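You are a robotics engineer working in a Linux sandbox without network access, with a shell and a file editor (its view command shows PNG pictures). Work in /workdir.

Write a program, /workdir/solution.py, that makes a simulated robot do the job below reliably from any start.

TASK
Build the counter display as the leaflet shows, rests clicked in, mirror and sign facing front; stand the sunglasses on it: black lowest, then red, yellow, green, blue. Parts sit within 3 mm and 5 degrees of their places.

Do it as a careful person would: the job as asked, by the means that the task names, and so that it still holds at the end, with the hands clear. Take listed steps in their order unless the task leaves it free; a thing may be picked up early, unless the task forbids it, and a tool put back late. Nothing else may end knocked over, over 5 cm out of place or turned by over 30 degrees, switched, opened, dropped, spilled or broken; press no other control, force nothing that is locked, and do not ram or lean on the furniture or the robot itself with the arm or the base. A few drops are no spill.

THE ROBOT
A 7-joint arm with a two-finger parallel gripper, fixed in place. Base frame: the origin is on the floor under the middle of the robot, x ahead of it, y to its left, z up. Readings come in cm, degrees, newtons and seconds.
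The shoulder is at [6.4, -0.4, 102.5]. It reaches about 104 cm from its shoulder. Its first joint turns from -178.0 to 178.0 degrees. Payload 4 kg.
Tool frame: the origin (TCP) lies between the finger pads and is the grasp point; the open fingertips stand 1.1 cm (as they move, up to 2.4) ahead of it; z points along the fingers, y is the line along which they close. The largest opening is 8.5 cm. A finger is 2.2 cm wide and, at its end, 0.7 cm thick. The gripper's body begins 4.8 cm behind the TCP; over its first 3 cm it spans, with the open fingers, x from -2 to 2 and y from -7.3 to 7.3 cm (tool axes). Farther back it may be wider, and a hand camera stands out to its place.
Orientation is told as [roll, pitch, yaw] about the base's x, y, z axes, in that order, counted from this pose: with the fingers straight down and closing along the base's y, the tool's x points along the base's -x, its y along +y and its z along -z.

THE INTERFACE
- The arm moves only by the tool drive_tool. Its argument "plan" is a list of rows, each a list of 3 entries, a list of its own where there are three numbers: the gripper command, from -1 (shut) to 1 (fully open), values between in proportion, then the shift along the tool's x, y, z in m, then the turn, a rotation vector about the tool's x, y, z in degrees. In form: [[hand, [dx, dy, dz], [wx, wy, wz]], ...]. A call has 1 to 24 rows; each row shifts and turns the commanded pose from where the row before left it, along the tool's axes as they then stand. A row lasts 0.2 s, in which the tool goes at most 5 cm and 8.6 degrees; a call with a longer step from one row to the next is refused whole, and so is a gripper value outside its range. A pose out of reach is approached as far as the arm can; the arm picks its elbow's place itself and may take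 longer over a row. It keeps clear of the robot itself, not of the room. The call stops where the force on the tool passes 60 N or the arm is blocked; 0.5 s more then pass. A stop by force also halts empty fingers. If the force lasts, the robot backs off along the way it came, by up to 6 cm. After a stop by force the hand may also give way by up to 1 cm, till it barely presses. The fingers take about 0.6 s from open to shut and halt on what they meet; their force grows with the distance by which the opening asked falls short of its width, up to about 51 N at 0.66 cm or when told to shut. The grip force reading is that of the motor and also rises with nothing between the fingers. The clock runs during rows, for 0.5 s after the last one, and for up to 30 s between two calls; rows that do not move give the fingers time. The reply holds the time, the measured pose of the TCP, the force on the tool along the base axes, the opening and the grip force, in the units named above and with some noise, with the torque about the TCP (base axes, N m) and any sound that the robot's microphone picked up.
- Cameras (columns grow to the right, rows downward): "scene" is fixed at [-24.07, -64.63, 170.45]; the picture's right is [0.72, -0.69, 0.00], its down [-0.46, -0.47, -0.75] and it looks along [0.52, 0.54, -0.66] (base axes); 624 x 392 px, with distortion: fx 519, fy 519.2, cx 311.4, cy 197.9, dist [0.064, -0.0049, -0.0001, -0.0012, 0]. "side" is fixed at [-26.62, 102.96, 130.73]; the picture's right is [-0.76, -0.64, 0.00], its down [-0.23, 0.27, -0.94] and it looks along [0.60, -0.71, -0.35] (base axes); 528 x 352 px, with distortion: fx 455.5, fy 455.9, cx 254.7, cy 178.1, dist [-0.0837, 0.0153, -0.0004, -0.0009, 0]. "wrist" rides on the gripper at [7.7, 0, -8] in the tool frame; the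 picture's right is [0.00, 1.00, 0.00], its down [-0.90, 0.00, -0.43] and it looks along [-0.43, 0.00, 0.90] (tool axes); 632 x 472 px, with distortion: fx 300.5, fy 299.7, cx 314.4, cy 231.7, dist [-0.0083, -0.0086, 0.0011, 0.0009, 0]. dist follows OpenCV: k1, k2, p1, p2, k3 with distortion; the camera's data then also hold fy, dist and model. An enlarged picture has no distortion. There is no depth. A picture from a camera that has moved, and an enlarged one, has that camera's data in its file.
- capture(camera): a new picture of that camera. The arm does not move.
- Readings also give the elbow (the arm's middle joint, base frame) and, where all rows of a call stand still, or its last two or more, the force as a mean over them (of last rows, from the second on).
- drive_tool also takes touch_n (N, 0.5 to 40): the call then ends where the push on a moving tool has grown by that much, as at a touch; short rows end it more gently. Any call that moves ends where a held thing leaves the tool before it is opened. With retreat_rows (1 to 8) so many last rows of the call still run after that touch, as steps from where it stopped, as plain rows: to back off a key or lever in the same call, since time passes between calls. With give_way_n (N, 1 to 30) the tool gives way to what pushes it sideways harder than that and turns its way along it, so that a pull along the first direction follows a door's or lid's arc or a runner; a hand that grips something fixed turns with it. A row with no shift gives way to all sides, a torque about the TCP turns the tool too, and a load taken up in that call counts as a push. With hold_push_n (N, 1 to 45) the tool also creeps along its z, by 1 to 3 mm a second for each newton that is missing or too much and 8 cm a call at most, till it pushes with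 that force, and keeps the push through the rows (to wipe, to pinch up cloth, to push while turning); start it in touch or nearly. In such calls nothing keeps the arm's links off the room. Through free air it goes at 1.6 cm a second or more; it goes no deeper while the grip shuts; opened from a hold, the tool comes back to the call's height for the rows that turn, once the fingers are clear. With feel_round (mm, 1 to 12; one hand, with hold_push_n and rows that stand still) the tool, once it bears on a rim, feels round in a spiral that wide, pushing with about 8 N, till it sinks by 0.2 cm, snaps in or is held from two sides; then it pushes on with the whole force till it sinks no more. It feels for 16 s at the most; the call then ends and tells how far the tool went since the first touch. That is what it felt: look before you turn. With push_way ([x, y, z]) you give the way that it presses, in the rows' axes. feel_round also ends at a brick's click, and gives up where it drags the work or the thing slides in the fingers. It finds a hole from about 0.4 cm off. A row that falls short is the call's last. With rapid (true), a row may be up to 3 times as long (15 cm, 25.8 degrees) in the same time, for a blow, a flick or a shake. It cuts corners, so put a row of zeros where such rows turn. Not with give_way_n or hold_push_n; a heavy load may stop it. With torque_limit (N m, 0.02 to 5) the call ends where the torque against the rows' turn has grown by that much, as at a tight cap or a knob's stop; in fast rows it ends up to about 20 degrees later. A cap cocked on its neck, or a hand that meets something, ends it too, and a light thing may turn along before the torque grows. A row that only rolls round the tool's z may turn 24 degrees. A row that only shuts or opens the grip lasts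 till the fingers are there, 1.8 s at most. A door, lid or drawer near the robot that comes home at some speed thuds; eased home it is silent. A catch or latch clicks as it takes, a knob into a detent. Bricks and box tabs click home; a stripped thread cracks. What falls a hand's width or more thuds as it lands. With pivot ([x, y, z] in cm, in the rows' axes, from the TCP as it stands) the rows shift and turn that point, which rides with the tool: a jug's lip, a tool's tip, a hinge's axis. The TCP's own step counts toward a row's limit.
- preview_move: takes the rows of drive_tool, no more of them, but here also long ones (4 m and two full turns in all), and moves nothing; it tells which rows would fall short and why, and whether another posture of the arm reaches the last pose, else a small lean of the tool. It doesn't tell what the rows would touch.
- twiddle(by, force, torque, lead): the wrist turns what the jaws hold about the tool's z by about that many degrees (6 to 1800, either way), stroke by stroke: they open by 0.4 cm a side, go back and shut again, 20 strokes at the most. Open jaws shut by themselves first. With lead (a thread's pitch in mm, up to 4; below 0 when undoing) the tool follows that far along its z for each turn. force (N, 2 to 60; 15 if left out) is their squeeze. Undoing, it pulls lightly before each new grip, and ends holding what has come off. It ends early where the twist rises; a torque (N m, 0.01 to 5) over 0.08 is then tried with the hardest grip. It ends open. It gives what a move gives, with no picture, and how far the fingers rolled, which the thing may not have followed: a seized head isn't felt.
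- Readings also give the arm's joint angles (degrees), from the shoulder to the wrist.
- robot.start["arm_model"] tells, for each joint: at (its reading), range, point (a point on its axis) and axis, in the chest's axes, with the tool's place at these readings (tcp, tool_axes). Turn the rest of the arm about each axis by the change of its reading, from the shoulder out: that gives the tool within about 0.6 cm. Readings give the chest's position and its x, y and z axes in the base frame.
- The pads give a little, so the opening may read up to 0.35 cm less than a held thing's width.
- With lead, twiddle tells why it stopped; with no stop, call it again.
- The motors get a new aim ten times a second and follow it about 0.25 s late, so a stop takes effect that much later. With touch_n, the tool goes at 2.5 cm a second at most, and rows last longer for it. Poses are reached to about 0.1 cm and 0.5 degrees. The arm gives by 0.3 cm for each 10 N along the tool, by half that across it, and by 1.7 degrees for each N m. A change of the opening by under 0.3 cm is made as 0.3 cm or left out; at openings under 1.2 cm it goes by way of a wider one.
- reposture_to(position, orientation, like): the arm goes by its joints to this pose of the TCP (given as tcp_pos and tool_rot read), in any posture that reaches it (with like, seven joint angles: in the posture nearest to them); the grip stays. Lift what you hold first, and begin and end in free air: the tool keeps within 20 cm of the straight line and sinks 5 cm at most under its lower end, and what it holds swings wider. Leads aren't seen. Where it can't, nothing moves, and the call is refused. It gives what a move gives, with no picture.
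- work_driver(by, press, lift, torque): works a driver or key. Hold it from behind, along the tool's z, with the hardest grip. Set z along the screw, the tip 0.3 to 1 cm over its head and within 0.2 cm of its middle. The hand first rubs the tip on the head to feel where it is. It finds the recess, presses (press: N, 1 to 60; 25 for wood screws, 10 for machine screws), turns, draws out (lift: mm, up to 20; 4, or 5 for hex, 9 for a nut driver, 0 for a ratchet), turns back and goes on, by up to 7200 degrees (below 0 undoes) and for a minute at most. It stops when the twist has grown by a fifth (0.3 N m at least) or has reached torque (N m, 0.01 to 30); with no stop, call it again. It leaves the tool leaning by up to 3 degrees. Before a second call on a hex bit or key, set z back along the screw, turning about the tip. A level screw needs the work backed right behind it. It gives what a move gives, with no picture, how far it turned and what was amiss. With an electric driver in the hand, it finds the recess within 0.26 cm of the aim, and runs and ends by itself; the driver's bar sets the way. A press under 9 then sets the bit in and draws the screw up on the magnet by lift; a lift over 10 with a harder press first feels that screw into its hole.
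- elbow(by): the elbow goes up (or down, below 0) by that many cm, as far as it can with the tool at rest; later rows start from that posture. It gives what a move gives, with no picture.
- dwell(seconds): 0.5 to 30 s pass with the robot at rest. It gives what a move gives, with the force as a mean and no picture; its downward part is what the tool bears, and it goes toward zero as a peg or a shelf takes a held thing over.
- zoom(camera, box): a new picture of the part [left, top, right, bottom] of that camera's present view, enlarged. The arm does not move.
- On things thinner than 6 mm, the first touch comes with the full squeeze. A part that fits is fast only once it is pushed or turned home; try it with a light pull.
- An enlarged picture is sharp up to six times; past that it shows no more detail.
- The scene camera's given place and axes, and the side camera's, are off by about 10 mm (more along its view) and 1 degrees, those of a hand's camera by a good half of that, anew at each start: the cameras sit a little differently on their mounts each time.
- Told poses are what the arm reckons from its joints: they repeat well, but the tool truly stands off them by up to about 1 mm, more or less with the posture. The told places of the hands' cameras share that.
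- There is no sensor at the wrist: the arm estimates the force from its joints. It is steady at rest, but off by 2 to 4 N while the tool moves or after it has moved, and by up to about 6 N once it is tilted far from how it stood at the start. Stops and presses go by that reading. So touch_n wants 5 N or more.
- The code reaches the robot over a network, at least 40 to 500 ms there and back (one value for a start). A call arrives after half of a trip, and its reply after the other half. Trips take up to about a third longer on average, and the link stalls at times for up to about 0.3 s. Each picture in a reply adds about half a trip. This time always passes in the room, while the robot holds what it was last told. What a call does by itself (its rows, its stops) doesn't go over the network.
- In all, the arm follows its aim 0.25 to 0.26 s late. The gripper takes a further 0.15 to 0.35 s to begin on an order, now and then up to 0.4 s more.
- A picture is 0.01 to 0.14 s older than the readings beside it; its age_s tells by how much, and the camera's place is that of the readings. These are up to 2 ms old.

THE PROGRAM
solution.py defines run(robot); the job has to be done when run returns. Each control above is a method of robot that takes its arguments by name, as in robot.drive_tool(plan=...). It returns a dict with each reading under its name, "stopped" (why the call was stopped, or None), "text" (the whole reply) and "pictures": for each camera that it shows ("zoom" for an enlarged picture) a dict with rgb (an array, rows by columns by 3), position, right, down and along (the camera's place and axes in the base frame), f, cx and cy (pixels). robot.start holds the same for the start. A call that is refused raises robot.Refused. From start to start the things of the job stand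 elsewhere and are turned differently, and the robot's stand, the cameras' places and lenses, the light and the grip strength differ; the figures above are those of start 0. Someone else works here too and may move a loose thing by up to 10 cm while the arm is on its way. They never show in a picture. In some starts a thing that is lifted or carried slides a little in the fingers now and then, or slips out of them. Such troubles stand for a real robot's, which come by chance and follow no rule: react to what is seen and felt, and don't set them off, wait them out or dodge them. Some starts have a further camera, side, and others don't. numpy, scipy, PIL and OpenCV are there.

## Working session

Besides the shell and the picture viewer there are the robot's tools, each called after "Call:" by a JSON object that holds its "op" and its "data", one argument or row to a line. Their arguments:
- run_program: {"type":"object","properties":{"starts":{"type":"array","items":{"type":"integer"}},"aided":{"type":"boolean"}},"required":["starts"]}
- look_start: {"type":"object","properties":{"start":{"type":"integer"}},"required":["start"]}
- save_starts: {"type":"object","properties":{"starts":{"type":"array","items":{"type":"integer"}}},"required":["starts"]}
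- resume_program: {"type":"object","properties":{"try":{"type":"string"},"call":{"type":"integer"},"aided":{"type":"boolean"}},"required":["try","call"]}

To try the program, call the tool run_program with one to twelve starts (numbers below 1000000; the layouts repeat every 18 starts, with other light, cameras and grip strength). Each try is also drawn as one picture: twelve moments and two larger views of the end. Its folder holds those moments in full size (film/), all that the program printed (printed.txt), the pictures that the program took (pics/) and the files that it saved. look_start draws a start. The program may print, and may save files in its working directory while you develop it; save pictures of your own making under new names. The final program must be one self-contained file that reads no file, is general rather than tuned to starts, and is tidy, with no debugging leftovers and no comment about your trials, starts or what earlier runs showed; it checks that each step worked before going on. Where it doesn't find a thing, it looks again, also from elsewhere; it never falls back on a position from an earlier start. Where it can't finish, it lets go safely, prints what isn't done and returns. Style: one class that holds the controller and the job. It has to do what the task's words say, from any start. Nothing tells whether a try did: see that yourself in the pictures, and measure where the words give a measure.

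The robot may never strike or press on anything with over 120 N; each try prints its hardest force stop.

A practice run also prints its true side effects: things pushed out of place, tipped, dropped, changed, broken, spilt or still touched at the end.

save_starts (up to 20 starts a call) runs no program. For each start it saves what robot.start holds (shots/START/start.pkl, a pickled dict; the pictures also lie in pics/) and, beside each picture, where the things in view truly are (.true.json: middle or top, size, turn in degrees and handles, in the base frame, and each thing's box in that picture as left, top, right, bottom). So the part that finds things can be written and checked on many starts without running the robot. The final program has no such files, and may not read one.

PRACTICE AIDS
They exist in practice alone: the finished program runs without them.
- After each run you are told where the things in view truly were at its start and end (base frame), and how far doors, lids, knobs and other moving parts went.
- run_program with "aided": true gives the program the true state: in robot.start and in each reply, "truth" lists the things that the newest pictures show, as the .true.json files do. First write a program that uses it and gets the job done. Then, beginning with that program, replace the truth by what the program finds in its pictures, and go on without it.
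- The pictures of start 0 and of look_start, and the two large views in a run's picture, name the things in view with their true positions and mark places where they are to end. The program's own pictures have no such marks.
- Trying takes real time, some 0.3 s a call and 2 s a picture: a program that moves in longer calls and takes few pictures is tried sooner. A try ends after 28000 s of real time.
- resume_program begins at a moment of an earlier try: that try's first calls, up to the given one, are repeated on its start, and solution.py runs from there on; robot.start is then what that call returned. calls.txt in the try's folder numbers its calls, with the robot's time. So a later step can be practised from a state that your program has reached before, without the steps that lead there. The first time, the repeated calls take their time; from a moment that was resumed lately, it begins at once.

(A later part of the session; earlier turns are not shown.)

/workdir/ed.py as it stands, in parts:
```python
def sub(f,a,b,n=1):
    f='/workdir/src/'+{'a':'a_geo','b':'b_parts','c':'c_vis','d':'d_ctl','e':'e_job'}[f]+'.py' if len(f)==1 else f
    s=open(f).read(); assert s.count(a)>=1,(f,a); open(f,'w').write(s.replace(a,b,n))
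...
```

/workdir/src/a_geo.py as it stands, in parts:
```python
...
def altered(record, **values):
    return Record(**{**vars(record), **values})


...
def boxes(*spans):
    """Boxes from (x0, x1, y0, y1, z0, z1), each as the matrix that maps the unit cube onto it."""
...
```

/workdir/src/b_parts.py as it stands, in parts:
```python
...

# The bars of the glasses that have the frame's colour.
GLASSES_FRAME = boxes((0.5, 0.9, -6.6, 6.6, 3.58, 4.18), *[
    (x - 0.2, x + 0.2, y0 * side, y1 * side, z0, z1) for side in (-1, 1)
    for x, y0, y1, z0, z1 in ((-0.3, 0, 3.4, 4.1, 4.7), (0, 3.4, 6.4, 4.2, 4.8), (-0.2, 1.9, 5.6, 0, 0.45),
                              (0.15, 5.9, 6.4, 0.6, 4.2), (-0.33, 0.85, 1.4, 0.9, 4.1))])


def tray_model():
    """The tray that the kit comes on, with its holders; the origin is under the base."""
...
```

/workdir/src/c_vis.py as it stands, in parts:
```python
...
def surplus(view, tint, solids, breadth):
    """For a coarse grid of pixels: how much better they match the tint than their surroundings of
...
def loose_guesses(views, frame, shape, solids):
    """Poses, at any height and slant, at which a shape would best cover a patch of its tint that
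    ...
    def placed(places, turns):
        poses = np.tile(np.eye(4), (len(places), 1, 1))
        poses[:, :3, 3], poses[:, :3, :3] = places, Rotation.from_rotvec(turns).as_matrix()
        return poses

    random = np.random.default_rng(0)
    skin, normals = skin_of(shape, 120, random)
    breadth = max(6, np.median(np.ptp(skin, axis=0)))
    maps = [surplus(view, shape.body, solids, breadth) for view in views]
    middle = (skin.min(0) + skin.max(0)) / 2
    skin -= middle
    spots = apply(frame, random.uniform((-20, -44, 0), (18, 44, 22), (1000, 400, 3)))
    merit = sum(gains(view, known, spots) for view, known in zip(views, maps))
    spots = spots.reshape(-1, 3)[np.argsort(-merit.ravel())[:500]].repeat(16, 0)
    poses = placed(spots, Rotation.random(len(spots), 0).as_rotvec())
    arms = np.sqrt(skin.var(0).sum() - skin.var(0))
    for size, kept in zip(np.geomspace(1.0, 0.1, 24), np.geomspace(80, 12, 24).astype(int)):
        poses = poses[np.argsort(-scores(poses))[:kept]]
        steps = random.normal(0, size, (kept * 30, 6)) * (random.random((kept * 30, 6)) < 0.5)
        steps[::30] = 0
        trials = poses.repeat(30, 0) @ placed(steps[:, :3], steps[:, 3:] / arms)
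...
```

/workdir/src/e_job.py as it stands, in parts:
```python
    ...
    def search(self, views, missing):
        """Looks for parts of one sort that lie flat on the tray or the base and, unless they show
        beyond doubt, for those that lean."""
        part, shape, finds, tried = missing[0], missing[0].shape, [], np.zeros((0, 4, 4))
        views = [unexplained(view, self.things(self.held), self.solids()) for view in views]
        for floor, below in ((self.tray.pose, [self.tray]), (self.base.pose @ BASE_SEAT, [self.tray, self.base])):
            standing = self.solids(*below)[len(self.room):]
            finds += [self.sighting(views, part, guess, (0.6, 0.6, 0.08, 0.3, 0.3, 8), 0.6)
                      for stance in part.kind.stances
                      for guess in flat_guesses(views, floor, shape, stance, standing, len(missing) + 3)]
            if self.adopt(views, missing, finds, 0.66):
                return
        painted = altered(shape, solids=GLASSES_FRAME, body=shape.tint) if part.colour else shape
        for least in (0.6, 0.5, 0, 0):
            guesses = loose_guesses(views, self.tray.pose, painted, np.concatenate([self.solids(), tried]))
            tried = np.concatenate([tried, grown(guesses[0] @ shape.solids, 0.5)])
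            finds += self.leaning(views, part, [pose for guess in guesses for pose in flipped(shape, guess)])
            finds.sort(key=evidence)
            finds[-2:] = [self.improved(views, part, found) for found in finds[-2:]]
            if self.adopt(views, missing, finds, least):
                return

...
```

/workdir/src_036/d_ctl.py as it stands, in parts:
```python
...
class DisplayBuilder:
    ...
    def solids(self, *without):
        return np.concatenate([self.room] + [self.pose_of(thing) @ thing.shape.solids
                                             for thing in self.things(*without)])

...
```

```bash
cd /workdir && cat src/a_geo.py src/d_ctl.py
```

```text
"""Builds the counter display and stands the sunglasses on it.

Lengths are in cm, angles in degrees, poses are 4x4 matrices. The frame of every part has x
toward the back of the display, y to the left and z up when the part is in its place.
"""
import contextlib
import itertools
from types import SimpleNamespace as Record

import cv2
import numpy as np
from scipy.linalg import eigvalsh
from scipy.spatial import ConvexHull
from scipy.spatial.transform import Rotation


def altered(record, **values):
    return Record(**{**vars(record), **values})


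# ---------------------------------------------------------------------------- geometry


def shift(x=0.0, y=0.0, z=0.0):
    pose = np.eye(4)
    pose[:3, 3] = x, y, z
    return pose


def spin(vector):
    """The pose that turns by a rotation vector given in radians."""
    pose = np.eye(4)
    pose[:3, :3] = cv2.Rodrigues(np.array(vector, float))[0]
    return pose


def turn(axis, degrees):
    return spin(np.eye(3)["xyz".index(axis)] * np.radians(degrees))


def about(point, motion):
    """The motion, carried out about a point instead of the origin."""
    return shift(*point) @ motion @ shift(*-np.array(point, float))


def inverse(pose):
    return np.linalg.inv(pose)


def apply(pose, points):
    return np.asarray(points, float) @ pose[:3, :3].T + pose[:3, 3]


def rotation_vector(pose):
    return Rotation.from_matrix(pose[:3, :3]).as_rotvec()


def levelled(pose):
    return shift(*pose[:3, 3]) @ turn("z", np.degrees(np.arctan2(pose[1, 0], pose[0, 0])))


def difference(a, b):
    """Distance and angle between two poses."""
    angle = np.degrees(np.linalg.norm(rotation_vector(inverse(a) @ b)))
    return np.linalg.norm(a[:3, 3] - b[:3, 3]), angle


def boxes(*spans):
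    """Boxes from (x0, x1, y0, y1, z0, z1), each as the matrix that maps the unit cube onto it."""
    result = np.tile(np.eye(4), (len(spans), 1, 1))
    for box, span in zip(result, spans):
        low, high = np.array(span[0::2], float), np.array(span[1::2], float)
        box[:3, :3] = np.diag(np.abs(high - low) / 2)
        box[:3, 3] = (high + low) / 2
    return result


def grown(solids, margin):
    result = solids.copy()
    result[:, :3, :3] *= 1 + margin / np.linalg.norm(solids[:, :3, :3], axis=1, keepdims=True)
    return result


def clearance(bodies, obstacles, limit=2.0):
    """For each set of boxes in bodies, its gap to the obstacles (negative inside), up to limit."""
    gaps = np.full(len(bodies), limit)
    centre, extent = bodies[..., :3, 3], np.abs(bodies[..., :3, :3]).sum(-1)
    middle, size = obstacles[:, :3, 3], np.abs(obstacles[:, :3, :3]).sum(-1)
    low, high = (centre - extent).min((0, 1)) - limit, (centre + extent).max((0, 1)) + limit
    near = ((middle + size > low) & (middle - size < high)).all(1)
    obstacles, middle, size = obstacles[near], middle[near], size[near]
    apart = np.abs(centre[:, :, None] - middle) - extent[:, :, None] - size
    body, piece, other = np.nonzero((apart < limit).all(-1))
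    if len(body):
        a, b = bodies[body, piece, :3].swapaxes(1, 2), obstacles[other, :3].swapaxes(1, 2)
        crossed = np.cross(a[:, :3, None], b[:, None, :3]).reshape(-1, 9, 3)
        axes = np.concatenate([a[:, :3], b[:, :3], crossed], 1)
        axes /= np.maximum(np.linalg.norm(axes, axis=2, keepdims=True), 1e-9)
        spans = np.abs(axes @ np.concatenate([a[:, :3], b[:, :3]], 1).swapaxes(1, 2)).sum(2)
        gap = np.abs((axes * (a[:, 3] - b[:, 3])[:, None]).sum(2)) - spans
        np.minimum.at(gaps, body, np.where(spans > 1e-3, gap, -np.inf).max(1))
    return gaps


def first_hit(starts, ends, solids, skin=0.03):
    """For straight lines, the share of each that lies before the first of the solid boxes."""
    half = np.linalg.norm(solids[:, :3, :3], axis=1)
    axes = solids[:, :3, :3] / half[:, None]
    origin = (np.atleast_2d(starts) - solids[:, None, :3, 3]) @ axes
    ray = (ends - starts) @ axes
    ray[np.abs(ray) < 1e-9] = 1e-9
    half = np.maximum(half - skin, 1e-3)[:, None]
    first, second = (-half - origin) / ray, (half - origin) / ray
    enter, leave = np.minimum(first, second).max(2), np.maximum(first, second).min(2)
    return np.where((enter < leave) & (leave > 0), enter, np.inf).min(0, initial=np.inf)


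def hidden(eye, points, solids, skin=0.03):
    return first_hit(eye, points, solids, skin) < 1


def beam(start, end, radius):
    """A box that joins two points."""
    way = end - start
    frame = shift(*start)
    frame[:3, :3] = Rotation.align_vectors([way], [(0, 0, 1)])[0].as_matrix()
    return frame @ boxes((-radius, radius, -radius, radius, -radius, np.linalg.norm(way) + radius))


# ---------------------------------------------------------------------------- the hand

DOWN = np.diag([-1.0, 1.0, -1.0, 1.0])


def tip_ahead(width):
    """How far the fingertips stand ahead of the TCP at this opening."""
    return np.sqrt(5.75 ** 2 - (width / 2 - 0.57) ** 2) - 3.32


def hand_boxes(width):
    """The hand at this opening, in the tool frame. The first four boxes are the fingers."""
    def link(start, end, radius, half_x):
        way = end - start
        length = np.linalg.norm(way)
        return (shift(0, *start) @ turn("x", np.degrees(np.arctan2(way[1], way[0])))
                @ boxes((-half_x, half_x, -radius / 2, length + radius / 2, -radius, radius)))

    inner, tip = width / 2, tip_ahead(width)
    pivot = np.array([inner + 0.75, tip - 4.45])
    outer = pivot + (1.8, -0.65)
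    swing = 0.8 * (1 - width / 8.5) - 0.13
    knuckle = np.array([3.06 + 3.18 * np.cos(swing), -8.37 + 3.18 * np.sin(swing)])
    finger = boxes((-1.1, 1.1, inner, inner + 0.7, tip - 3.75, tip),
                   (-1.1, 1.1, inner + 0.7, inner + 1.3, tip - 4.4, tip - 0.65))
    links = np.concatenate([link(pivot + (0.2, 0.7), outer, 0.55, 1.4),
                            link(outer, knuckle, 0.55, 1.2),
                            link(knuckle, np.array([3.06, -8.37]), 0.65, 1.2),
                            link(pivot, np.array([1.32, -7.77]), 0.55, 1.95)])
    body = boxes((-2, 2, -4.2, 4.2, -10.2, -4.8), (-3.75, 3.75, -3.75, 3.75, -14, -8.3),
                 (-5.4, -3.1, -1.5, 1.5, -12.2, -8.3), (3, 7.6, -4.8, 4.8, -16.4, -14.1),
                 (-4.6, 4.6, -4.6, 4.6, -36, -14), (3.7, 9.7, -1.4, 1.4, -11.7, -8.3))
    other = turn("z", 180)
    return np.concatenate([finger, other @ finger, links, other @ links, body])


def attitude(pose):
    """Splits a tool orientation into its lean from the vertical and its turn about it."""
    axis = np.cross([0, 0, -1], pose[:3, 2])
    angle = np.arccos(np.clip(-pose[2, 2], -1, 1))
    lean = axis * angle / max(np.linalg.norm(axis), 1e-9)
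    upright = spin(-lean) @ pose @ DOWN
    return lean, np.degrees(np.arctan2(upright[1, 0], upright[0, 0]))


def glide(start, end, shares, extra_turn=0):
    """Poses on the way between two poses; extra_turn adds whole turns about the vertical."""
    (lean, heading), (new_lean, new_heading) = attitude(start), attitude(end)
    swing = (new_heading - heading + 180) % 360 - 180 + 360 * extra_turn
    return [shift(*(start[:3, 3] + (end[:3, 3] - start[:3, 3]) * share))
            @ spin(lean + (new_lean - lean) * share) @ turn("z", heading + swing * share) @ DOWN
            for share in shares]


# ---------------------------------------------------------------------------- the job


class DisplayBuilder:
    """Drives the arm, keeps track of the parts by sight, and builds the display."""

    def __init__(self, robot):
        self.robot = robot
        self.heard = ""
        self.read(robot.start)
        self.opening = self.width
        self.arm = robot.start["arm_model"]
        self.chest = shift(*robot.start["chest position"])
        self.chest[:3, :3] = np.array(robot.start["chest axes"]).T
        points = apply(self.chest, self.arm["point"])
        self.shoulder = np.r_[points[0, :2], points[1, 2]]
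        self.upper_arm = np.linalg.norm(points[3] - points[1])
        self.forearm = np.linalg.norm(points[5] - points[3])
        self.hand_length = np.linalg.norm(apply(self.chest, self.arm["tcp"]) - points[5])
        self.cameras = {name: Record(name=name, told=camera_pose(picture), mount=np.eye(4), wood=None,
                                     f=picture["f"], centre=np.array([picture["cx"], picture["cy"]]),
                                     size=np.array(picture["rgb"].shape[1::-1]))
                        for name, picture in robot.start["pictures"].items()}
        self.wrist = self.cameras.pop("wrist")
        self.wrist_seat = inverse(self.tool) @ self.wrist.told
        self.tray, self.base = Record(shape=TRAY, pose=None), Record(shape=BASE, pose=None)
        self.room = np.zeros((0, 4, 4))
        self.parts = []
        for name, number in PLACES:
            colour = GLASSES_ORDER[number] if name == "glasses" else None
            shape = Record(**vars(KINDS[name].shape))
            if colour:
                shape.tint, shape.body = TINTS[colour], TINTS[colour] + shape.body
            self.parts.append(Record(name=name, colour=colour, kind=KINDS[name], shape=shape,
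                                     pose=None, last=None, place=None, sits=False, clicked=False, failed=[]))
        self.held = None
        self.built = {}
        self.doubt = None

    # ------------------------------------------------------------------------ the arm

    def read(self, reply):
        """Takes over the readings of a reply. Out of contact, the tool is where it is aimed."""
        self.tool = shift(*reply["tcp_pos"])
        self.tool[:3, :3] = Rotation.from_euler("xyz", reply["tool_rot"], degrees=True).as_matrix()
        self.aim = self.tool = self.tool @ DOWN
        self.width = reply["width"]
        self.force = np.array(reply["force"])
        self.joints = np.array(reply["joint angles"])
        self.elbow = np.array(reply["elbow"])
        self.stopped = reply.get("stopped")
        lines = reply.get("text", "").splitlines()
        self.fell_short = any(line.startswith("out of reach") for line in lines)
        self.heard += " ".join(line for line in lines if line.startswith("heard"))

    def posture(self, poses):
        """For tool poses, with the elbow up: the room left before the arm's limits (negative
        where it can't get there), the wrist's bend and the last joint's angle."""
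        poses = np.array(poses)
        way = poses[:, :3, 2]
        span = poses[:, :3, 3] - self.hand_length * way - self.shoulder
        length = np.linalg.norm(span, axis=1, keepdims=True)
        ahead = span / length
        up = (0, 0, 1) - ahead * ahead[:, 2:]
        up /= np.linalg.norm(up, axis=1, keepdims=True)
        near = (length ** 2 + self.upper_arm ** 2 - self.forearm ** 2) / (2 * length)
        elbow = near * ahead + np.sqrt(np.maximum(self.upper_arm ** 2 - near ** 2, 0)) * up
        forward = (elbow * span)[:, :2].sum(1) / np.linalg.norm(span[:, :2], axis=1)
        forearm = span - elbow
        forearm /= np.linalg.norm(forearm, axis=1, keepdims=True)
        bend = np.degrees(np.arccos(np.clip((forearm * way).sum(1), -1, 1)))
        roll = np.degrees(np.arctan2((forearm * poses[:, :3, 1]).sum(1),
                                     (forearm * poses[:, :3, 0]).sum(1)))
        room = np.min([self.upper_arm + self.forearm - 0.7 - length[:, 0], length[:, 0] - 27,
                       (112 - bend) / 2, (bend - 12) / 2, forward - 3], axis=0)
        return room, bend, roll

    def eased(self, pose):
        """The pose, leaned about the TCP just enough to be in reach."""
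        if self.posture([pose])[0][0] >= 0:
            return pose
        out = pose[:3, 3] - self.shoulder
        axis = np.cross(out, (0, 0, 1)) / np.linalg.norm(out[:2])
        angles = np.radians(sorted(np.arange(-40, 60, 0.5), key=abs))
        poses = np.tile(pose, (len(angles), 1, 1))
        poses[:, :3, :3] = Rotation.from_rotvec(angles[:, None] * axis).as_matrix() @ pose[:3, :3]
        too_flat = poses[:, 2, 2] > max(pose[2, 2], -0.5) + 1e-6
        return poses[np.argmax(np.minimum(self.posture(poses)[0], 0) - 100 * too_flat)]

    def run_rows(self, poses, **guards):
        """Leads the tool through the poses, one row each. Tells whether it went all the way."""
        grip = float(np.clip(self.opening / 4.25 - 1, -1, 1))
        poses = list(poses) + [poses[-1]]
        for first in range(0, len(poses), 24):
            batch = poses[first:first + 24]
            steps = [inverse(a) @ b for a, b in zip([self.aim] + batch, batch)]
            plan = [[grip, (step[:3, 3] / 100).tolist(), np.degrees(rotation_vector(step)).tolist()]
                    for step in steps]
            self.read(self.robot.drive_tool(plan=plan, **guards))
            if self.stopped or self.fell_short:
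                return False
            if first + 24 < len(poses):
                self.aim = batch[-1]
        return True

    def follow(self, path, pace=4.0, **guards):
        """Goes along a path of poses at this pace (cm a row), starting and ending gently."""
        path = [self.aim] + list(path)
        costs = [max(distance, angle / 1.8) for distance, angle in map(difference, path, path[1:])]
        marks = np.r_[0, np.cumsum(costs)]
        stops, done = [], 0.0
        while done < marks[-1] - 1e-6 or not stops:
            done = min(marks[-1], done + min(pace, 1.2 + done, 0.8 + (marks[-1] - done) / 2))
            stops.append(done)
        poses = []
        for stop in stops:
            index = int(np.clip(np.searchsorted(marks, stop) - 1, 0, len(costs) - 1))
            share = (stop - marks[index]) / costs[index] if costs[index] > 1e-9 else 1.0
            start, end = path[index], path[index + 1]
            pose = start @ spin(rotation_vector(inverse(start) @ end) * share)
            pose[:3, 3] = start[:3, 3] + (end[:3, 3] - start[:3, 3]) * share
            poses.append(pose)
        return self.run_rows(poses, **guards)

    def settle(self, pose):
        """Takes out what is left between the tool and a pose that it has been sent to."""
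        for _ in range(2):
            distance, angle = difference(self.tool, pose)
            if distance < 0.07 and angle < 0.3:
                break
            self.follow([pose], pace=1.0)

    def set_opening(self, opening):
        aim, self.opening = self.aim, opening
        if self.run_rows([aim]):
            self.aim = aim

    def joints_for(self, pose):
        """Joint angles that put the tool at this pose with the elbow up."""
        span = pose[:3, 3] - self.hand_length * pose[:3, 2] - self.shoulder
        _, bend, roll = self.posture([pose])
        length, a, b = np.linalg.norm(span), self.upper_arm, self.forearm
        lift = np.arccos(span[2] / length) - np.arccos((a * a + length ** 2 - b * b) / (2 * a * length))
        fold = np.pi - np.arccos((a * a + b * b - length ** 2) / (2 * a * b))
        return np.array([np.degrees(np.arctan2(span[1], span[0])), np.degrees(lift), 0,
                         np.degrees(fold), 0, bend[0], np.clip(roll[0], -170, 170)])

    def straighten(self, pose):
        """Goes to an upright pose in free air with the elbow up and the wrist unwound."""
        angles = Rotation.from_matrix((pose @ DOWN)[:3, :3]).as_euler("xyz", degrees=True)
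        try:
            self.read(self.robot.reposture_to(position=pose[:3, 3].tolist(), orientation=angles.tolist(),
                                              like=self.joints_for(pose).tolist()))
        except self.robot.Refused:
            self.travel(pose)

    def raise_elbow(self):
        """The elbow sags to one side as the hand turns; this brings it back up."""
        sag = self.shoulder[2] + self.upper_arm * np.cos(np.radians(self.joints_for(self.tool)[1])) - self.elbow[2]
        if sag > 2.5:
            with contextlib.suppress(self.robot.Refused):
                self.read(self.robot.elbow(by=float(sag)))

    def lift(self, height, **guards):
        return self.follow([self.eased(shift(0, 0, height) @ self.aim)], **guards)

    def unload(self, free):
        """Backs off until the tool bears no more than it did in free air."""
        for _ in range(4):
            load = self.force[2] - free[2]
            if load < 3.5:
                break
            self.lift((load - 1) / 24, pace=0.5)

    # ------------------------------------------------------------------------ the room

    def pose_of(self, thing):
        """A thing's pose is kept in the tool's frame while it is held."""
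        return self.tool @ thing.pose if thing is self.held else thing.pose

    def put(self, thing, pose):
        thing.pose = inverse(self.tool) @ pose if thing is self.held else pose

    def things(self, *without):
        """All things whose place is known, but for some."""
        return [thing for thing in [self.tray, self.base] + self.parts
                if thing.pose is not None and all(thing is not other for other in without)]

    def solids(self, *without):
        return np.concatenate([self.room] + [self.pose_of(thing) @ thing.shape.solids
                                             for thing in self.things(*without)])

    def gaps(self, poses, limit=2.0):
        """How far the hand, and what it holds, would be from everything else at these poses."""
        body = hand_boxes(max(self.width, self.opening))
        if self.held:
            body = np.concatenate([body, self.held.pose @ self.held.shape.solids])
        return clearance(np.array(poses)[:, None] @ body, self.solids(self.held), limit)

    def route(self, goal, height, back):
        """A path to the goal: up to a height, drawn back toward the robot, across, and down."""
        corners = [self.aim]
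        for pose in (self.aim, goal):
            if height or back:
                corners.append(shift(-back, 0, max(height - pose[2, 3], 0)) @ pose)
        corners.append(goal)
        best = None
        for extra in (0, 1, -1):
            path = []
            for index, (start, end) in enumerate(zip(corners, corners[1:])):
                turns = extra if index == len(corners) // 2 - 1 else 0
                distance, angle = difference(start, end)
                count = int(max(distance / 1.5, (angle + 360 * abs(turns)) / 5)) + 1
                path += glide(start, end, np.arange(1, count + 1) / count, turns)
            path = [self.eased(pose) for pose in path[:-1]] + [goal]
            roll = np.unwrap(np.r_[self.joints[6], self.posture([self.aim] + path)[2]], period=360)[1:]
            strain = np.abs(np.diff(roll)).sum() + 3 * max(abs(roll[-1]) - 165, 0)
            strain += 1000 * (np.abs(roll[1:]).max() > max(200, abs(roll[0]) + 5))
            if best is None or strain < best[0]:
                best = strain, path
            if strain < 120:
                break
        return best[1]

    def travel(self, goal):
        """Goes to the goal by the shortest of some routes that keeps clear of the room."""
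        ends = self.gaps([self.aim, goal])
        floor = (goal if self.tray.pose is None else self.tray.pose)[2, 3]
        low = max(self.aim[2, 3], goal[2, 3])
        choices = [(0, 0)] + sorted(((max(low, floor + 10) + rise, back) for rise in (0, 4, 9, 15, 22, 30)
                                     for back in (0, 6, 14)), key=lambda choice: choice[0] + 0.7 * choice[1])
        best = None
        for height, back in choices:
            path = self.route(goal, height, back)
            points = np.array(path)[:, :3, 3]
            wanted = np.minimum(ends[0] + 0.15 * np.linalg.norm(points - self.aim[:3, 3], axis=1),
                                ends[1] + 0.15 * np.linalg.norm(points - goal[:3, 3], axis=1))
            spare = (self.gaps(path) - np.minimum(wanted - 0.15, 1.8)).min()
            spare = min(spare, self.posture(path)[0].min() + 0.5)
            if best is None or spare > best[0]:
                best = spare, path
            if spare >= 0:
                break
        arrived = self.follow(best[1])
        if arrived and ends[1] > 1:
            self.raise_elbow()
        if arrived and max(np.divide(difference(self.tool, goal), (0.3, 1.0))) > 1:
            arrived = self.follow([goal])
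        return arrived

    # ------------------------------------------------------------------------ looking

    def look(self, points=None, margin=1.0, camera=None):
        """A picture, from the hand's camera if no other is named, enlarged to these points."""
        camera = camera or self.wrist
        body = self.tool @ grown(hand_boxes(self.width), 0.15)
        if camera is self.wrist:
            place, body = self.tool @ self.wrist_seat, body[:13]
        else:
            joints = [self.shoulder - (0, 0, 30), self.shoulder, self.elbow,
                      apply(self.tool, (0, 0, -self.hand_length))]
            place = camera.told
            body = np.concatenate([body] + [beam(*ends, 5.5) for ends in zip(joints, joints[1:])])
        size = camera.size
        low, extent = np.zeros(2), size.astype(float)
        if points is not None:
            pixels, depth = project(Record(pose=place @ camera.mount, **vars(camera)), np.reshape(points, (-1, 3)))
            border = (margin * camera.f / depth)[:, None]
            first = np.clip((pixels - border).min(0), 0, size)
            last = np.clip((pixels + border).max(0), 0, size)
            extent = size * np.clip(((last - first) / size).max(), 0.18, 1)
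            low = np.clip((first + last - extent) / 2, 0, size - extent)
        box = np.r_[low, low + extent].round().astype(int).tolist()
        return make_view(self.robot.zoom(camera=camera.name, box=box)["pictures"]["zoom"], camera, body)
```

```bash
cd /workdir && cat t21.py t22.py dv.py dropruns.txt; cat devhook.py drops.py resume.py
```

```text
exec(open('/workdir/t17.py').read().split("if 't17'")[0])
import re,multiprocessing as mp
def cases(runs):
    out=[]
    for run in runs:
        armed=None
        for l in open(rdir(run)+'/log.txt'):
            m=re.match(r'DROP c\d+ (\w+)',l)
            if m: armed=m.group(1)
            m=re.match(r'STOCK \w+ (\d+) v(\d+)',l)
            if m and armed: out.append((run,int(m.group(2)),int(m.group(1)),armed)); armed=None
    return out
def one(c):
    run,n,k,name=c; V=[load(run,i) for i in range(n-k+1,n+1)]; s=builder(run,V[-1].d)
    for v in V: v.camera=s.wrist; v.pose=v.told@s.wrist.mount
    for p in s.parts:
        if p.place is None and p.pose is not None and p.name!=name and p.name in('sign','mirror') and difference(p.pose,s.tray.pose@p.kind.homes[0])[0]>1: p.pose=None
    s.parts=[p for p in s.parts if p.pose is not None or p.name==name]
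    lost=[p for p in s.parts if p.pose is None]; t=time.time(); s.take_stock(V); o=''
    for p in lost:
        if p.pose is None: o+=' none'; continue
        q=inverse(s.tray.pose)@p.pose; f=s.sighting(V,p,p.pose,(.1,.1,.1,1,1,1),.2)
        o+=' %s t%.0f %.2f/%.2f %s'%(q[:3,3].round(1),np.degrees(np.arccos(q[2,2])),f.support,f.weakest,truth(s,p,sum([v.d['truth'] for v in V],[])))
        cv2.imwrite('v/c_%s_%d.png'%(run.replace('/','_'),n),np.hstack([draw(v,s,[p]) for v in V[:3]]))
    return '%s %d %s %.0fs%s'%(run,n,name,time.time()-t,o)
if __name__=='__main__':
    C=cases(open('/workdir/dropruns.txt').read().split())+[('032/18',35,3,'shelf'),('029/3',86,3,'glasses'),('037/6',32,3,'side')]
    if sys.argv[1:]: C=[c for c in C if c[3] in sys.argv[1:] or '%s:%d'%c[:2] in sys.argv[1:]]
    with mp.Pool(2) as P:
        for r in P.imap(one,sorted(C,key=lambda c:c[3])): print(r,flush=True)
exec(open('/workdir/t21.py').read().split("if __name__")[0])
def prep(run,n,name,k=3):
    V=[load(run,i) for i in range(n-k+1,n+1)]; s=builder(run,V[-1].d)
    for v in V: v.camera=s.wrist; v.pose=v.told@s.wrist.mount
    for p in s.parts:
        if p.place is None and p.pose is not None and p.name!=name and p.name in('sign','mirror') and difference(p.pose,s.tray.pose@p.kind.homes[0])[0]>1: p.pose=None
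    return s,V,[p for p in s.parts if p.pose is None and p.name==name][-1]
def tell(s,V,p,f,tag=''):
    p.pose=f.pose; q=inverse(s.tray.pose)@f.pose; tr=truth(s,p,sum([v.d['truth'] for v in V],[])); p.pose=None
    print('  ',tag,q[:3,3].round(1),'t%.0f'%np.degrees(np.arccos(q[2,2])),'%.2f/%.2f %d ev %.0f fill %.2f gap %.2f'%(f.support,f.weakest,f.count,evidence(f),filling(V,p.shape,f.pose,s.solids(s.tray)[len(s.room):]),clearance((f.pose@p.shape.solids)[None],s.solids())[0]),tr)
def dbg(c):
    s,V,p=prep(*c); shape=p.shape; tried=np.zeros((0,4,4)); print(c)
    for r in range(3):
        t=time.time(); g=loose_guess(V,s.tray.pose,shape,np.concatenate([s.solids(),tried])); t1=time.time()
        tried=np.concatenate([tried,grown(g@shape.solids,.5)])
        tell(s,V,p,Record(pose=g,support=0,weakest=0,count=0),'guess')
        F=[s.sighting(V,p,pose@about(centre_of(shape),turn('y',roll)),(.6,.6,.6,6,6,6),.8) for pose in flipped(shape,g) for roll in (0,-25,25)]
        tell(s,V,p,max(F,key=evidence),'  fit %.0f+%.0fs'%(t1-t,time.time()-t1))
if __name__=='__main__':
    for c in (('037/0',183,'glasses'),('037/0',158,'mirror'),('037/12',72,'rest'),('037/0',32,'shelf'),('037/0',145,'sign'),('037/3',79,'sign'),('037/12',101,'sign')): dbg(c)
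"""dev helpers"""
import pickle,sys,json,glob
exec(''.join(open('/workdir/src/'+f).read() for f in ('a_geo.py','b_parts.py','c_vis.py','d_ctl.py','e_job.py')))
np.set_printoptions(precision=2,suppress=True,linewidth=170)
MODELS={k:v.shape for k,v in KINDS.items()}
MID=[(50.1,7.5),(55,12.5),(50,2.5),(60,17.5),(50,12.5),(60,12.5),(60,22.5),(45,17.5),(60,7.5),(60,12.5),(55,12.5),(50,2.5),(50,2.5),(65,7.5),(50,12.5),(55,12.5),(60,12.5),(60,17.5)]
def P6(T): return '[%.2f %.2f %.2f | %.1f %.1f %.1f]'%(*T[:3,3],*Rotation.from_matrix(T[:3,:3]).as_euler('xyz',degrees=True))
def sheet(ims,cols,scale=1,out='/workdir/v/a.png'):
    ims=[cv2.resize(i,(int(632*scale),int(472*scale)),interpolation=cv2.INTER_AREA) for i in ims]
    ims+=[ims[0]*0]*(-len(ims)%cols)
    cv2.imwrite(out,np.vstack([np.hstack(ims[i:i+cols]) for i in range(0,len(ims),cols)]))
def rdir(run): return glob.glob('/workdir/runs/%s'%run.replace('/','_start'))[0]
def restore(s,d):
    s.tray.pose,s.base.pose,s.room,s.opening=d['tray'],d['base'],d['room'],d['opening']
    for c in [s.wrist,*s.cameras.values()]:
        if c.name in d['cams']: c.mount,c.wood=d['cams'][c.name]
    s.built={}; s.held=None
    for p,(n,c,pose,place,h),k in zip(s.parts,d['parts'],d['clicked']):
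        p.pose,p.place,p.clicked=pose,place,k
        if place: s.built[place]=p
        if h: s.held=p; p.pose=inverse(d['tool'])@pose
    return s
def builder(run,d):
    n=int(run.split('/')[1]); f=f'/workdir/shots/{n}/start.pkl'
    s=DisplayBuilder(Record(start=pickle.load(open(f if glob.glob(f) else '/workdir/shots/0/start.pkl','rb')))); s.tool=s.aim=d['tool']; s.width=d['width']
    return restore(s,d)
def load(run,n,name=''):
    d=pickle.load(open(rdir(run)+'/v%03d%s.pkl'%(n,name),'rb')); m,w=d['cams'][d['name']]
    t=d['told']; p=dict(rgb=d['rgb'],position=t[:3,3],right=t[:3,0],down=t[:3,1],along=t[:3,2],f=d['f'],cx=d['centre'][0],cy=d['centre'][1])
    v=make_view(p,Record(mount=m,wood=w,name=d['name']),d['robot']); v.d=d; return v
def state(run,t): return builder(run,pickle.load(open(rdir(run)+'/s_%d.pkl'%t,'rb')))
def draw(v,s,things=None,im=None,col=(255,0,255)):
    im=v.rgb[:,:,::-1].copy() if im is None else im
    for t in things or s.things(s.tray):
        P,_=edge_samples(v,t.shape,s.pose_of(t),s.solids(),4)
        for q in project(v,apply(s.pose_of(t),P))[0]: cv2.circle(im,tuple(int(round(a*16)) for a in q),9,col,-1,cv2.LINE_AA,4)
    return im
def show(items,cols=3,scale=.75,over=False):
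    ims=[]
    for run,n,name in items:
        v=load(run,n,name); im=draw(v,builder(run,v.d)) if over else v.rgb[:,:,::-1].copy()
        cv2.putText(im,'%s %d%s'%(run,n,name),(5,22),0,.7,(0,255,0),2); ims.append(im)
    sheet(ims,cols,scale)
def nominal(n):
    s=DisplayBuilder(Record(start=pickle.load(open(f'/workdir/shots/{n}/start.pkl','rb'))))
    K=shift(MID[n][0]+.25,MID[n][1],74.92); s.set_kit(K,K)
    for p,i in zip([p for p in s.parts if p.name=='glasses'],(3,0,4,1,2)): p.pose=K@p.kind.homes[i]
    for i,p in enumerate(p for p in s.parts if p.name=='shelf'): p.pose=K@shift(-15.5+6*i,28,0)
    return s
def weights(v,s,p,pose):
    im=cv2.resize(v.rgb[:,:,::-1].copy(),None,fx=1,fy=1)
    for it in gather([v],[p.shape],pose,s.solids(p),.1):
        for q,w in zip(it.pixels,edge_pull(it,pose,.02)[2]): cv2.circle(im,tuple(int(round(a*16)) for a in q),20,(0,int(255*w),int(255*(1-w))),-1,cv2.LINE_AA,4)
    return im
037/0 037/3 037/6 037/12


import pickle, time, traceback, warnings
warnings.simplefilter("ignore")
np.set_printoptions(precision=2,suppress=True,linewidth=170)
def S(f): return '%.2f/%.2f'%(f.support,f.weakest)
def P6(T): return '[%.2f %.2f %.2f | %.1f %.1f %.1f]'%(*T[:3,3],*Rotation.from_matrix(T[:3,:3]).as_euler('xyz',degrees=True))
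LOG=open('log.txt','w'); CALLS=open('moves.txt','w')
def log(*a): print(*a,file=LOG,flush=True)
_fit=fit; LAST=[]
def fit(*a,**k):
    r=_fit(*a,**k); LAST.append(r); del LAST[:-40]; return r
_best=best_of; BEST=[0]
def best_of(F): BEST[0]=_best(F); return BEST[0]
class Spy:
    def __init__(s,robot): s.r=robot; s.truth=robot.start.get('truth') or []; s.n=0
    def __getattr__(s,k):
        f=getattr(s.r,k)
        if k in('start','Refused'): return f
        def g(**a):
            s.n+=1; r=f(**a)
            if k!='zoom': print(s.n,k[:6],len(a.get('plan',[])),*[x for x in a if x!='plan'],'t%.1f'%r['t'],r['tcp_pos'],r['tool_rot'],'F',r['force'],'w',r['width'],(r.get('stopped') or '')[:50],file=CALLS,flush=True)
            if k=='zoom' and a['camera']=='wrist': s.truth=r.get('truth') or []
            return r
        return g
class Dev(DisplayBuilder):
    n=0; notes=[]
    def __init__(s,robot): super().__init__(Spy(robot))
    def rel(s,T): return P6(inverse(s.tray.pose)@T)
    def note(s,*a): Dev.notes.append(' '.join(map(str,a))+' t%.0f'%s.last['t'])
    def tr(s,p):
        if p.pose is None: return ''
        e=p.shape.edges.reshape(-1,3); c=apply(s.pose_of(p),(e.min(0)+e.max(0))/2)
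        T=[t for t in s.robot.truth if p.name in t['name'] and (p.colour or '') in t['name']]
        if not T: return ''
        t=min(T,key=lambda t:np.linalg.norm(t['centre']-c))
        if p.name=='rest' and np.linalg.norm(t['centre']-c)>2: return ''
        return 'TRUE%s y%.0f t%d'%((t['centre']-c).round(2),t['yaw'],t['tilt'])
    def state(s): return dict(tray=s.tray.pose,base=s.base.pose,room=s.room,opening=s.opening,tool=s.tool,width=s.width,cams={c.name:(c.mount,c.wood) for c in [s.wrist,*s.cameras.values()]},
        parts=[(p.name,p.colour,None if p.pose is None else s.pose_of(p),p.place,p is s.held) for p in s.parts],clicked=[p.clicked for p in s.parts])
    def look(s,*a,**k):
        v=super().look(*a,**k); w=v.camera is s.wrist; Dev.n+=w
        pickle.dump(dict(rgb=v.rgb,told=v.told,f=v.f,centre=v.centre,robot=v.robot,name=v.camera.name,truth=s.robot.truth,call=s.robot.n,**s.state()),open('v%03d%s.pkl'%(Dev.n,'' if w else v.camera.name),'wb'))
        if w: log('   v%d t%.0f c%d'%(Dev.n,s.last['t'],s.robot.n),'q',s.joints.round().astype(int),'w',s.width)
        return v
    def read(s,r):
        super().read(r); s.last=r
        if (r.get('stopped') and 'as was asked' not in r['stopped']) or s.fell_short or 'heard' in r.get('text',''): log('   ! t%.1f'%r['t'],r['tcp_pos'],r['force'],'w',r['width'],[l[:75] for l in r['text'].split('\n') if l.startswith(('stopp','out','heard','fel'))])
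        if 'left the tool' in (r.get('stopped') or '') and getattr(s,'held',None): s.note('SLIP',s.held.name)
        if 'thud' in r.get('text',''): s.note('thud')
    def set_up_camera(s,c):
        r=super().set_up_camera(c); log('camera',c.name,r,'%.2f %d'%(LAST[-1].support,LAST[-1].count),P6(c.mount),c.wood); return r
    def steadied(s,v,play,*a):
        p=v.pose; r=super().steadied(v,play,*a)
        if play[0]<.5: log('   far',v.camera.name,'%.2f %d'%(r.support,r.count),(inverse(p)@v.pose)[:3,3])
        return r
    def survey(s):
        r=super().survey(); log('tray',P6(s.tray.pose),'base',s.rel(s.base.pose),'mount',P6(s.wrist.mount),'wood',s.wrist.wood,r); return r
    def take_stock(s,views):
        old=[p.pose for p in s.parts]; r=super().take_stock(views); log('STOCK',r,len(views),'v%d'%Dev.n)
        for p,o in zip(s.parts,old):
            if p.place is None and (o is None or p.pose is None or max(np.divide(difference(o,p.pose),(.6,5)))>1): log('  stock',p.name,p.colour or '',None if p.pose is None else s.rel(p.pose),s.tr(p))
        if not r: s.note('lost',*[p.name for p in s.parts if p.pose is None])
        return r
    def choose(s,place):
        t=time.time(); m=super().choose(place); pickle.dump(dict(call=s.robot.n,**s.state()),open('s_%.0f.pkl'%s.last['t'],'wb'))
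        if m: log('MOVE t%.0f c%d'%(s.last['t'],s.robot.n),*place,'from',s.rel(m.part.pose),'grip',m.grip.width,m.grip.contact,'dir',m.grip.pose[:3,2],'cam',m.grip.pose[:3,0].round(),'tilts',m.pick_tilt,m.place_tilt,'cost %.1f'%m.cost,'' if m.place else 'stage '+s.rel(m.stage))
        else: log('NO MOVE',place); s.note('nomove',*place)
        return m
    def refit(s,*a):
        s.rf=super().refit(*a); return s.rf
    def recognise(s,views,part,poses,*a,**k):
        s.rf=None; r=super().recognise(views,part,poses,*a,**k)
        if len(poses)==1 and (len(views)<3 or not r): log('   seen' if len(views)<3 else '  stock not',part.name,r,S(s.rf),s.rf.count,P6(inverse(poses[0])@s.rf.pose),s.tr(part))
        return r
    def pick(s,m):
        r=super().pick(m); log('   picked',r,'w',s.width,'F',s.force)
        if not r: s.note('nopick',m.part.name)
        return r
    def track_held(s,v):
        a=s.held.pose; del LAST[:]; r=super().track_held(v); log('   held',r,S(LAST[0]),S(LAST[1]),LAST[0].count,'HUNT '+S(BEST[0]) if len(LAST)>2 else '',P6(inverse(a)@s.held.pose),s.tr(s.held)); return r
    def track_display(s,v,hosts,without):
        a=s.base.pose; r=super().track_display(v,hosts,without); f=LAST[-1-len(hosts)*r]
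        log('   disp',r,'%.2f %d'%(f.support,f.count),P6(inverse(a)@s.base.pose),*[s.tr(h) for h in hosts]); return r
    def lower(s,m,*a):
        r,f=super().lower(m,*a); log('   lowered left %.2f'%s.height_left(m),'F',s.force-f,'lat',(s.tool-s.carry_pose(m,0))[:2,3])
        if not r: s.note('retry',m.part.name)
        return r,f
    def thread(s,m):
        r,f=super().thread(m); log('   threaded',r,'left %.2f'%s.height_left(m),'F',s.force-f,'lat',(s.tool-s.carry_pose(m,0))[:2,3])
        if not r: s.note('retry',m.part.name)
        return r,f
    def wipe(s,way,steps,e):
        n=s.robot.n; r=super().wipe(way,steps,e); log('   wipe','xy'[int(abs(way[1])>.5)],r,'calls',n,s.robot.n); return r
    def press(s,free,limit):
        z=s.tool[2,3]; r=super().press(free,limit); log('   press',r,'F',s.force-free,'dz %.2f'%(s.tool[2,3]-z))
        if not r: s.note('noclick')
        return r
    def seated(s,place,views,*a):
        r=super().seated(place,views,*a); f=BEST[0]
        log('   seated',r,S(f),f.count,P6(inverse(s.seat(place))@f.pose),s.tr(s.built[place]))
        if not r: s.note('unseated',*place,r)
        return r
DisplayBuilder=Dev; _run=run
def run(robot):
    t=time.time()
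    if 'arm_model' in robot.start: pickle.dump(robot.start,open('start.pkl','wb'))
    try: _run(robot)
    except Exception: log(traceback.format_exc()); print(traceback.format_exc()[-300:])
    print('notes'," | ".join(Dev.notes[:40]),'real %.0f'%(time.time()-t))

import random
WANT=dict(side=1,shelf=2,rest=2,sign=1,mirror=1,glasses=2)
class Dropper(Dev):
    def __init__(s,robot):
        super().__init__(robot); s.rng=random.Random(int(robot.start['pictures']['scene']['f']*1000)); s.armed=False
        s.todo={p for k,n in WANT.items() for p in s.rng.sample([p for p in PLACES if p[0]==k],n)}; s.count={}
    def insert(s,move):
        s.armed=move.place in s.todo; s.todo.discard(move.place); s.what=move.place
        return super().insert(move)
    def run_rows(s,poses,**guards):
        if not(s.armed and s.held and not guards): return super().run_rows(poses,**guards)
        s.armed=False; poses=list(poses); k=s.rng.randrange(max(min(len(poses),16)-2,1)); batch=poses[:k+3]
        steps=[inverse(a)@b for a,b in zip([s.aim]+batch,batch)]; wide=(s.width+.5)/4.25-1
        plan=[[wide if i>=k else -1.,(q[:3,3]/100).tolist(),np.degrees(rotation_vector(q)).tolist()] for i,q in enumerate(steps)]
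        s.read(s.robot.drive_tool(plan=plan)); s.read(s.robot.drive_tool(plan=[[-1.,[0,0,0],[0,0,0]]]*4))
        log('DROP c%d'%s.robot.n,*s.what,'row',k,'of',len(poses),s.rel(s.pose_of(s.held)),'w',s.width); s.stopped='dropped'; s.note('DROP',*s.what)
        pickle.dump(dict(call=s.robot.n,**s.state()),open('s_%.0f.pkl'%s.last['t'],'wb'))
        return False
    def choose(s,place):
        m=super().choose(place)
        if m is None: s.count[place]=s.count.get(place,0)+1
        if s.count.get(place,0)>1: raise StopIteration(place)
        return m
    def fill(s):
        while True:
            try:
                if super().fill(): return True
                place=next(p for p in s.open_places() if p not in s.built)
            except StopIteration as e: place=e.value
            s.note('GAVE UP',*place); log('GAVE UP',*place)
            if place[0] in('side',): return False
            gone=[place]+([('rest',place[1]),('glasses',place[1])] if place[0]=='shelf' else [])
            PLACES[:]=[p for p in PLACES if p not in gone]
            keep=[p for p in s.parts if not(p.pose is None and p.name==place[0])]; s.parts=keep
    def note(s,*a):
        if a[0] not in('thud','noclick','lost','nomove'): Dev.notes.append(' '.join(map(str,a)).replace('glasses','gl').replace('unseated','uns'))
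DisplayBuilder=Dropper

import glob
def rdir(run): return glob.glob('/workdir/runs/%s'%run.replace('/','_start'))[0]
def restore(s,d):
    s.tray.pose,s.base.pose,s.room,s.opening=d['tray'],d['base'],d['room'],d['opening']
    for c in [s.wrist,*s.cameras.values()]:
        if c.name in d['cams']: c.mount,c.wood=d['cams'][c.name]
    s.built={}; s.held=None
    for p,(n,c,pose,place,h),k in zip(s.parts,d['parts'],d['clicked']):
        p.pose,p.place,p.clicked=pose,place,k
        if place: s.built[place]=p; p.sits=True
        if h: s.held=p; p.pose=inverse(d['tool'])@pose
    return s

def resumed(robot,run,t):
    n=int(run.split('/')[1]); real=robot.start
    class R:
        start=pickle.load(open(f'/workdir/shots/{n}/start.pkl' if n<18 else rdir(run)+'/start.pkl','rb'))
        def __getattr__(s,k): return getattr(robot,k)
    s=Dev(R()); s.read(real); d=pickle.load(open(rdir(run)+'/s_%d.pkl'%t,'rb')); restore(s,d); s.robot.n=d['call']
    s.cameras={k:c for k,c in s.cameras.items() if k in d['cams']}
    return s
SHOTS=[]
def snap(s,part,label,cams=('side',),margin=3):
    for c in cams:
        v=DisplayBuilder.__mro__[1].look(s,s.outline(part,s.pose_of(part)),margin,s.cameras.get(c))
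        im=v.rgb[:,:,::-1].copy(); cv2.putText(im,label,(5,25),0,.8,(0,255,0),2); SHOTS.append(cv2.resize(im,(420,290),interpolation=cv2.INTER_AREA))
    ims=SHOTS+[SHOTS[0]*0]*(-len(SHOTS)%3)
    cv2.imwrite('sheet.png',np.vstack([np.hstack(ims[i:i+3]) for i in range(0,len(ims),3)]))
def guarded(f):
    def run(robot):
        global _run
        _run=f; _devrun(robot)
    return run
_devrun=run
```

```bash
cd /workdir && cat ed.py && cat > p1.py <<'EOF'
from ed import *
sub('b','''# The bars of the glasses that have the frame's colour.
GLASSES_FRAME = boxes((0.5, 0.9, -6.6, 6.6, 3.58, 4.18), *[
    (x - 0.2, x + 0.2, y0 * side, y1 * side, z0, z1) for side in (-1, 1)
    for x, y0, y1, z0, z1 in ((-0.3, 0, 3.4, 4.1, 4.7), (0, 3.4, 6.4, 4.2, 4.8), (-0.2, 1.9, 5.6, 0, 0.45),
                              (0.15, 5.9, 6.4, 0.6, 4.2), (-0.33, 0.85, 1.4, 0.9, 4.1))])


''','')
sub('e','''        painted = altered(shape, solids=GLASSES_FRAME, body=shape.tint) if part.colour else shape
''','')
sub('e','''loose_guesses(views, self.tray.pose, painted, np.concatenate([self.solids(), tried]))''','''loose_guesses(views, self.tray.pose, shape, np.concatenate([self.solids(), tried]))''')
sub('c','''    maps = [surplus(view, shape.body, solids, breadth) for view in views]
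''','''    maps = [surplus(view, shape.body, solids, breadth) for view in views]
    if len(shape.body) > len(shape.tint):
        for view, known in zip(views, maps):
            known[..., 0] += 3 * np.maximum(surplus(view, shape.tint, solids, breadth)[..., 0], 0)
''')
EOF
python p1.py && export OMP_NUM_THREADS=1 && time python t21.py glasses
```

```text
def sub(f,a,b,n=1):
    f='/workdir/src/'+{'a':'a_geo','b':'b_parts','c':'c_vis','d':'d_ctl','e':'e_job'}[f]+'.py' if len(f)==1 else f
    s=open(f).read(); assert s.count(a)>=1,(f,a); open(f,'w').write(s.replace(a,b,n))
def between(f,a,b,new):
    f='/workdir/src/'+{'a':'a_geo','b':'b_parts','c':'c_vis','d':'d_ctl','e':'e_job'}[f]+'.py' if len(f)==1 else f
    s=open(f).read(); i=s.index(a); j=s.index(b,i+1); open(f,'w').write(s[:i]+new+s[j:])
037/0 175 glasses 1s [-15.2 -25.3   0.1] t5 0.56/0.32 TRUE[-0.36 -0.46  0.44] y-90 t7
037/0 183 glasses 46s none
037/3 103 glasses 20s [-13.2 -15.3   1.2] t78 0.66/0.59 TRUE[-0.07 -0.    0.18] y-119 t76
037/3 165 glasses 34s none
037/12 123 glasses 19s [  2.7 -25.2   0.1] t4 0.53/0.24 TRUE[-0.25 -0.49 -0.01] y-91 t4
037/12 131 glasses 7s [-15.2 -25.3  -0. ] t4 0.48/0.37 TRUE[ 5.59  8.39 -0.76] y-160 t90
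029/3 86 glasses 27s [  9.3 -25.3   1.2] t97 0.59/0.51 TRUE[-0.02  0.02 -0.21] y-95 t100
real	1m30.863s
user	2m8.616s
sys	0m2.026s
```

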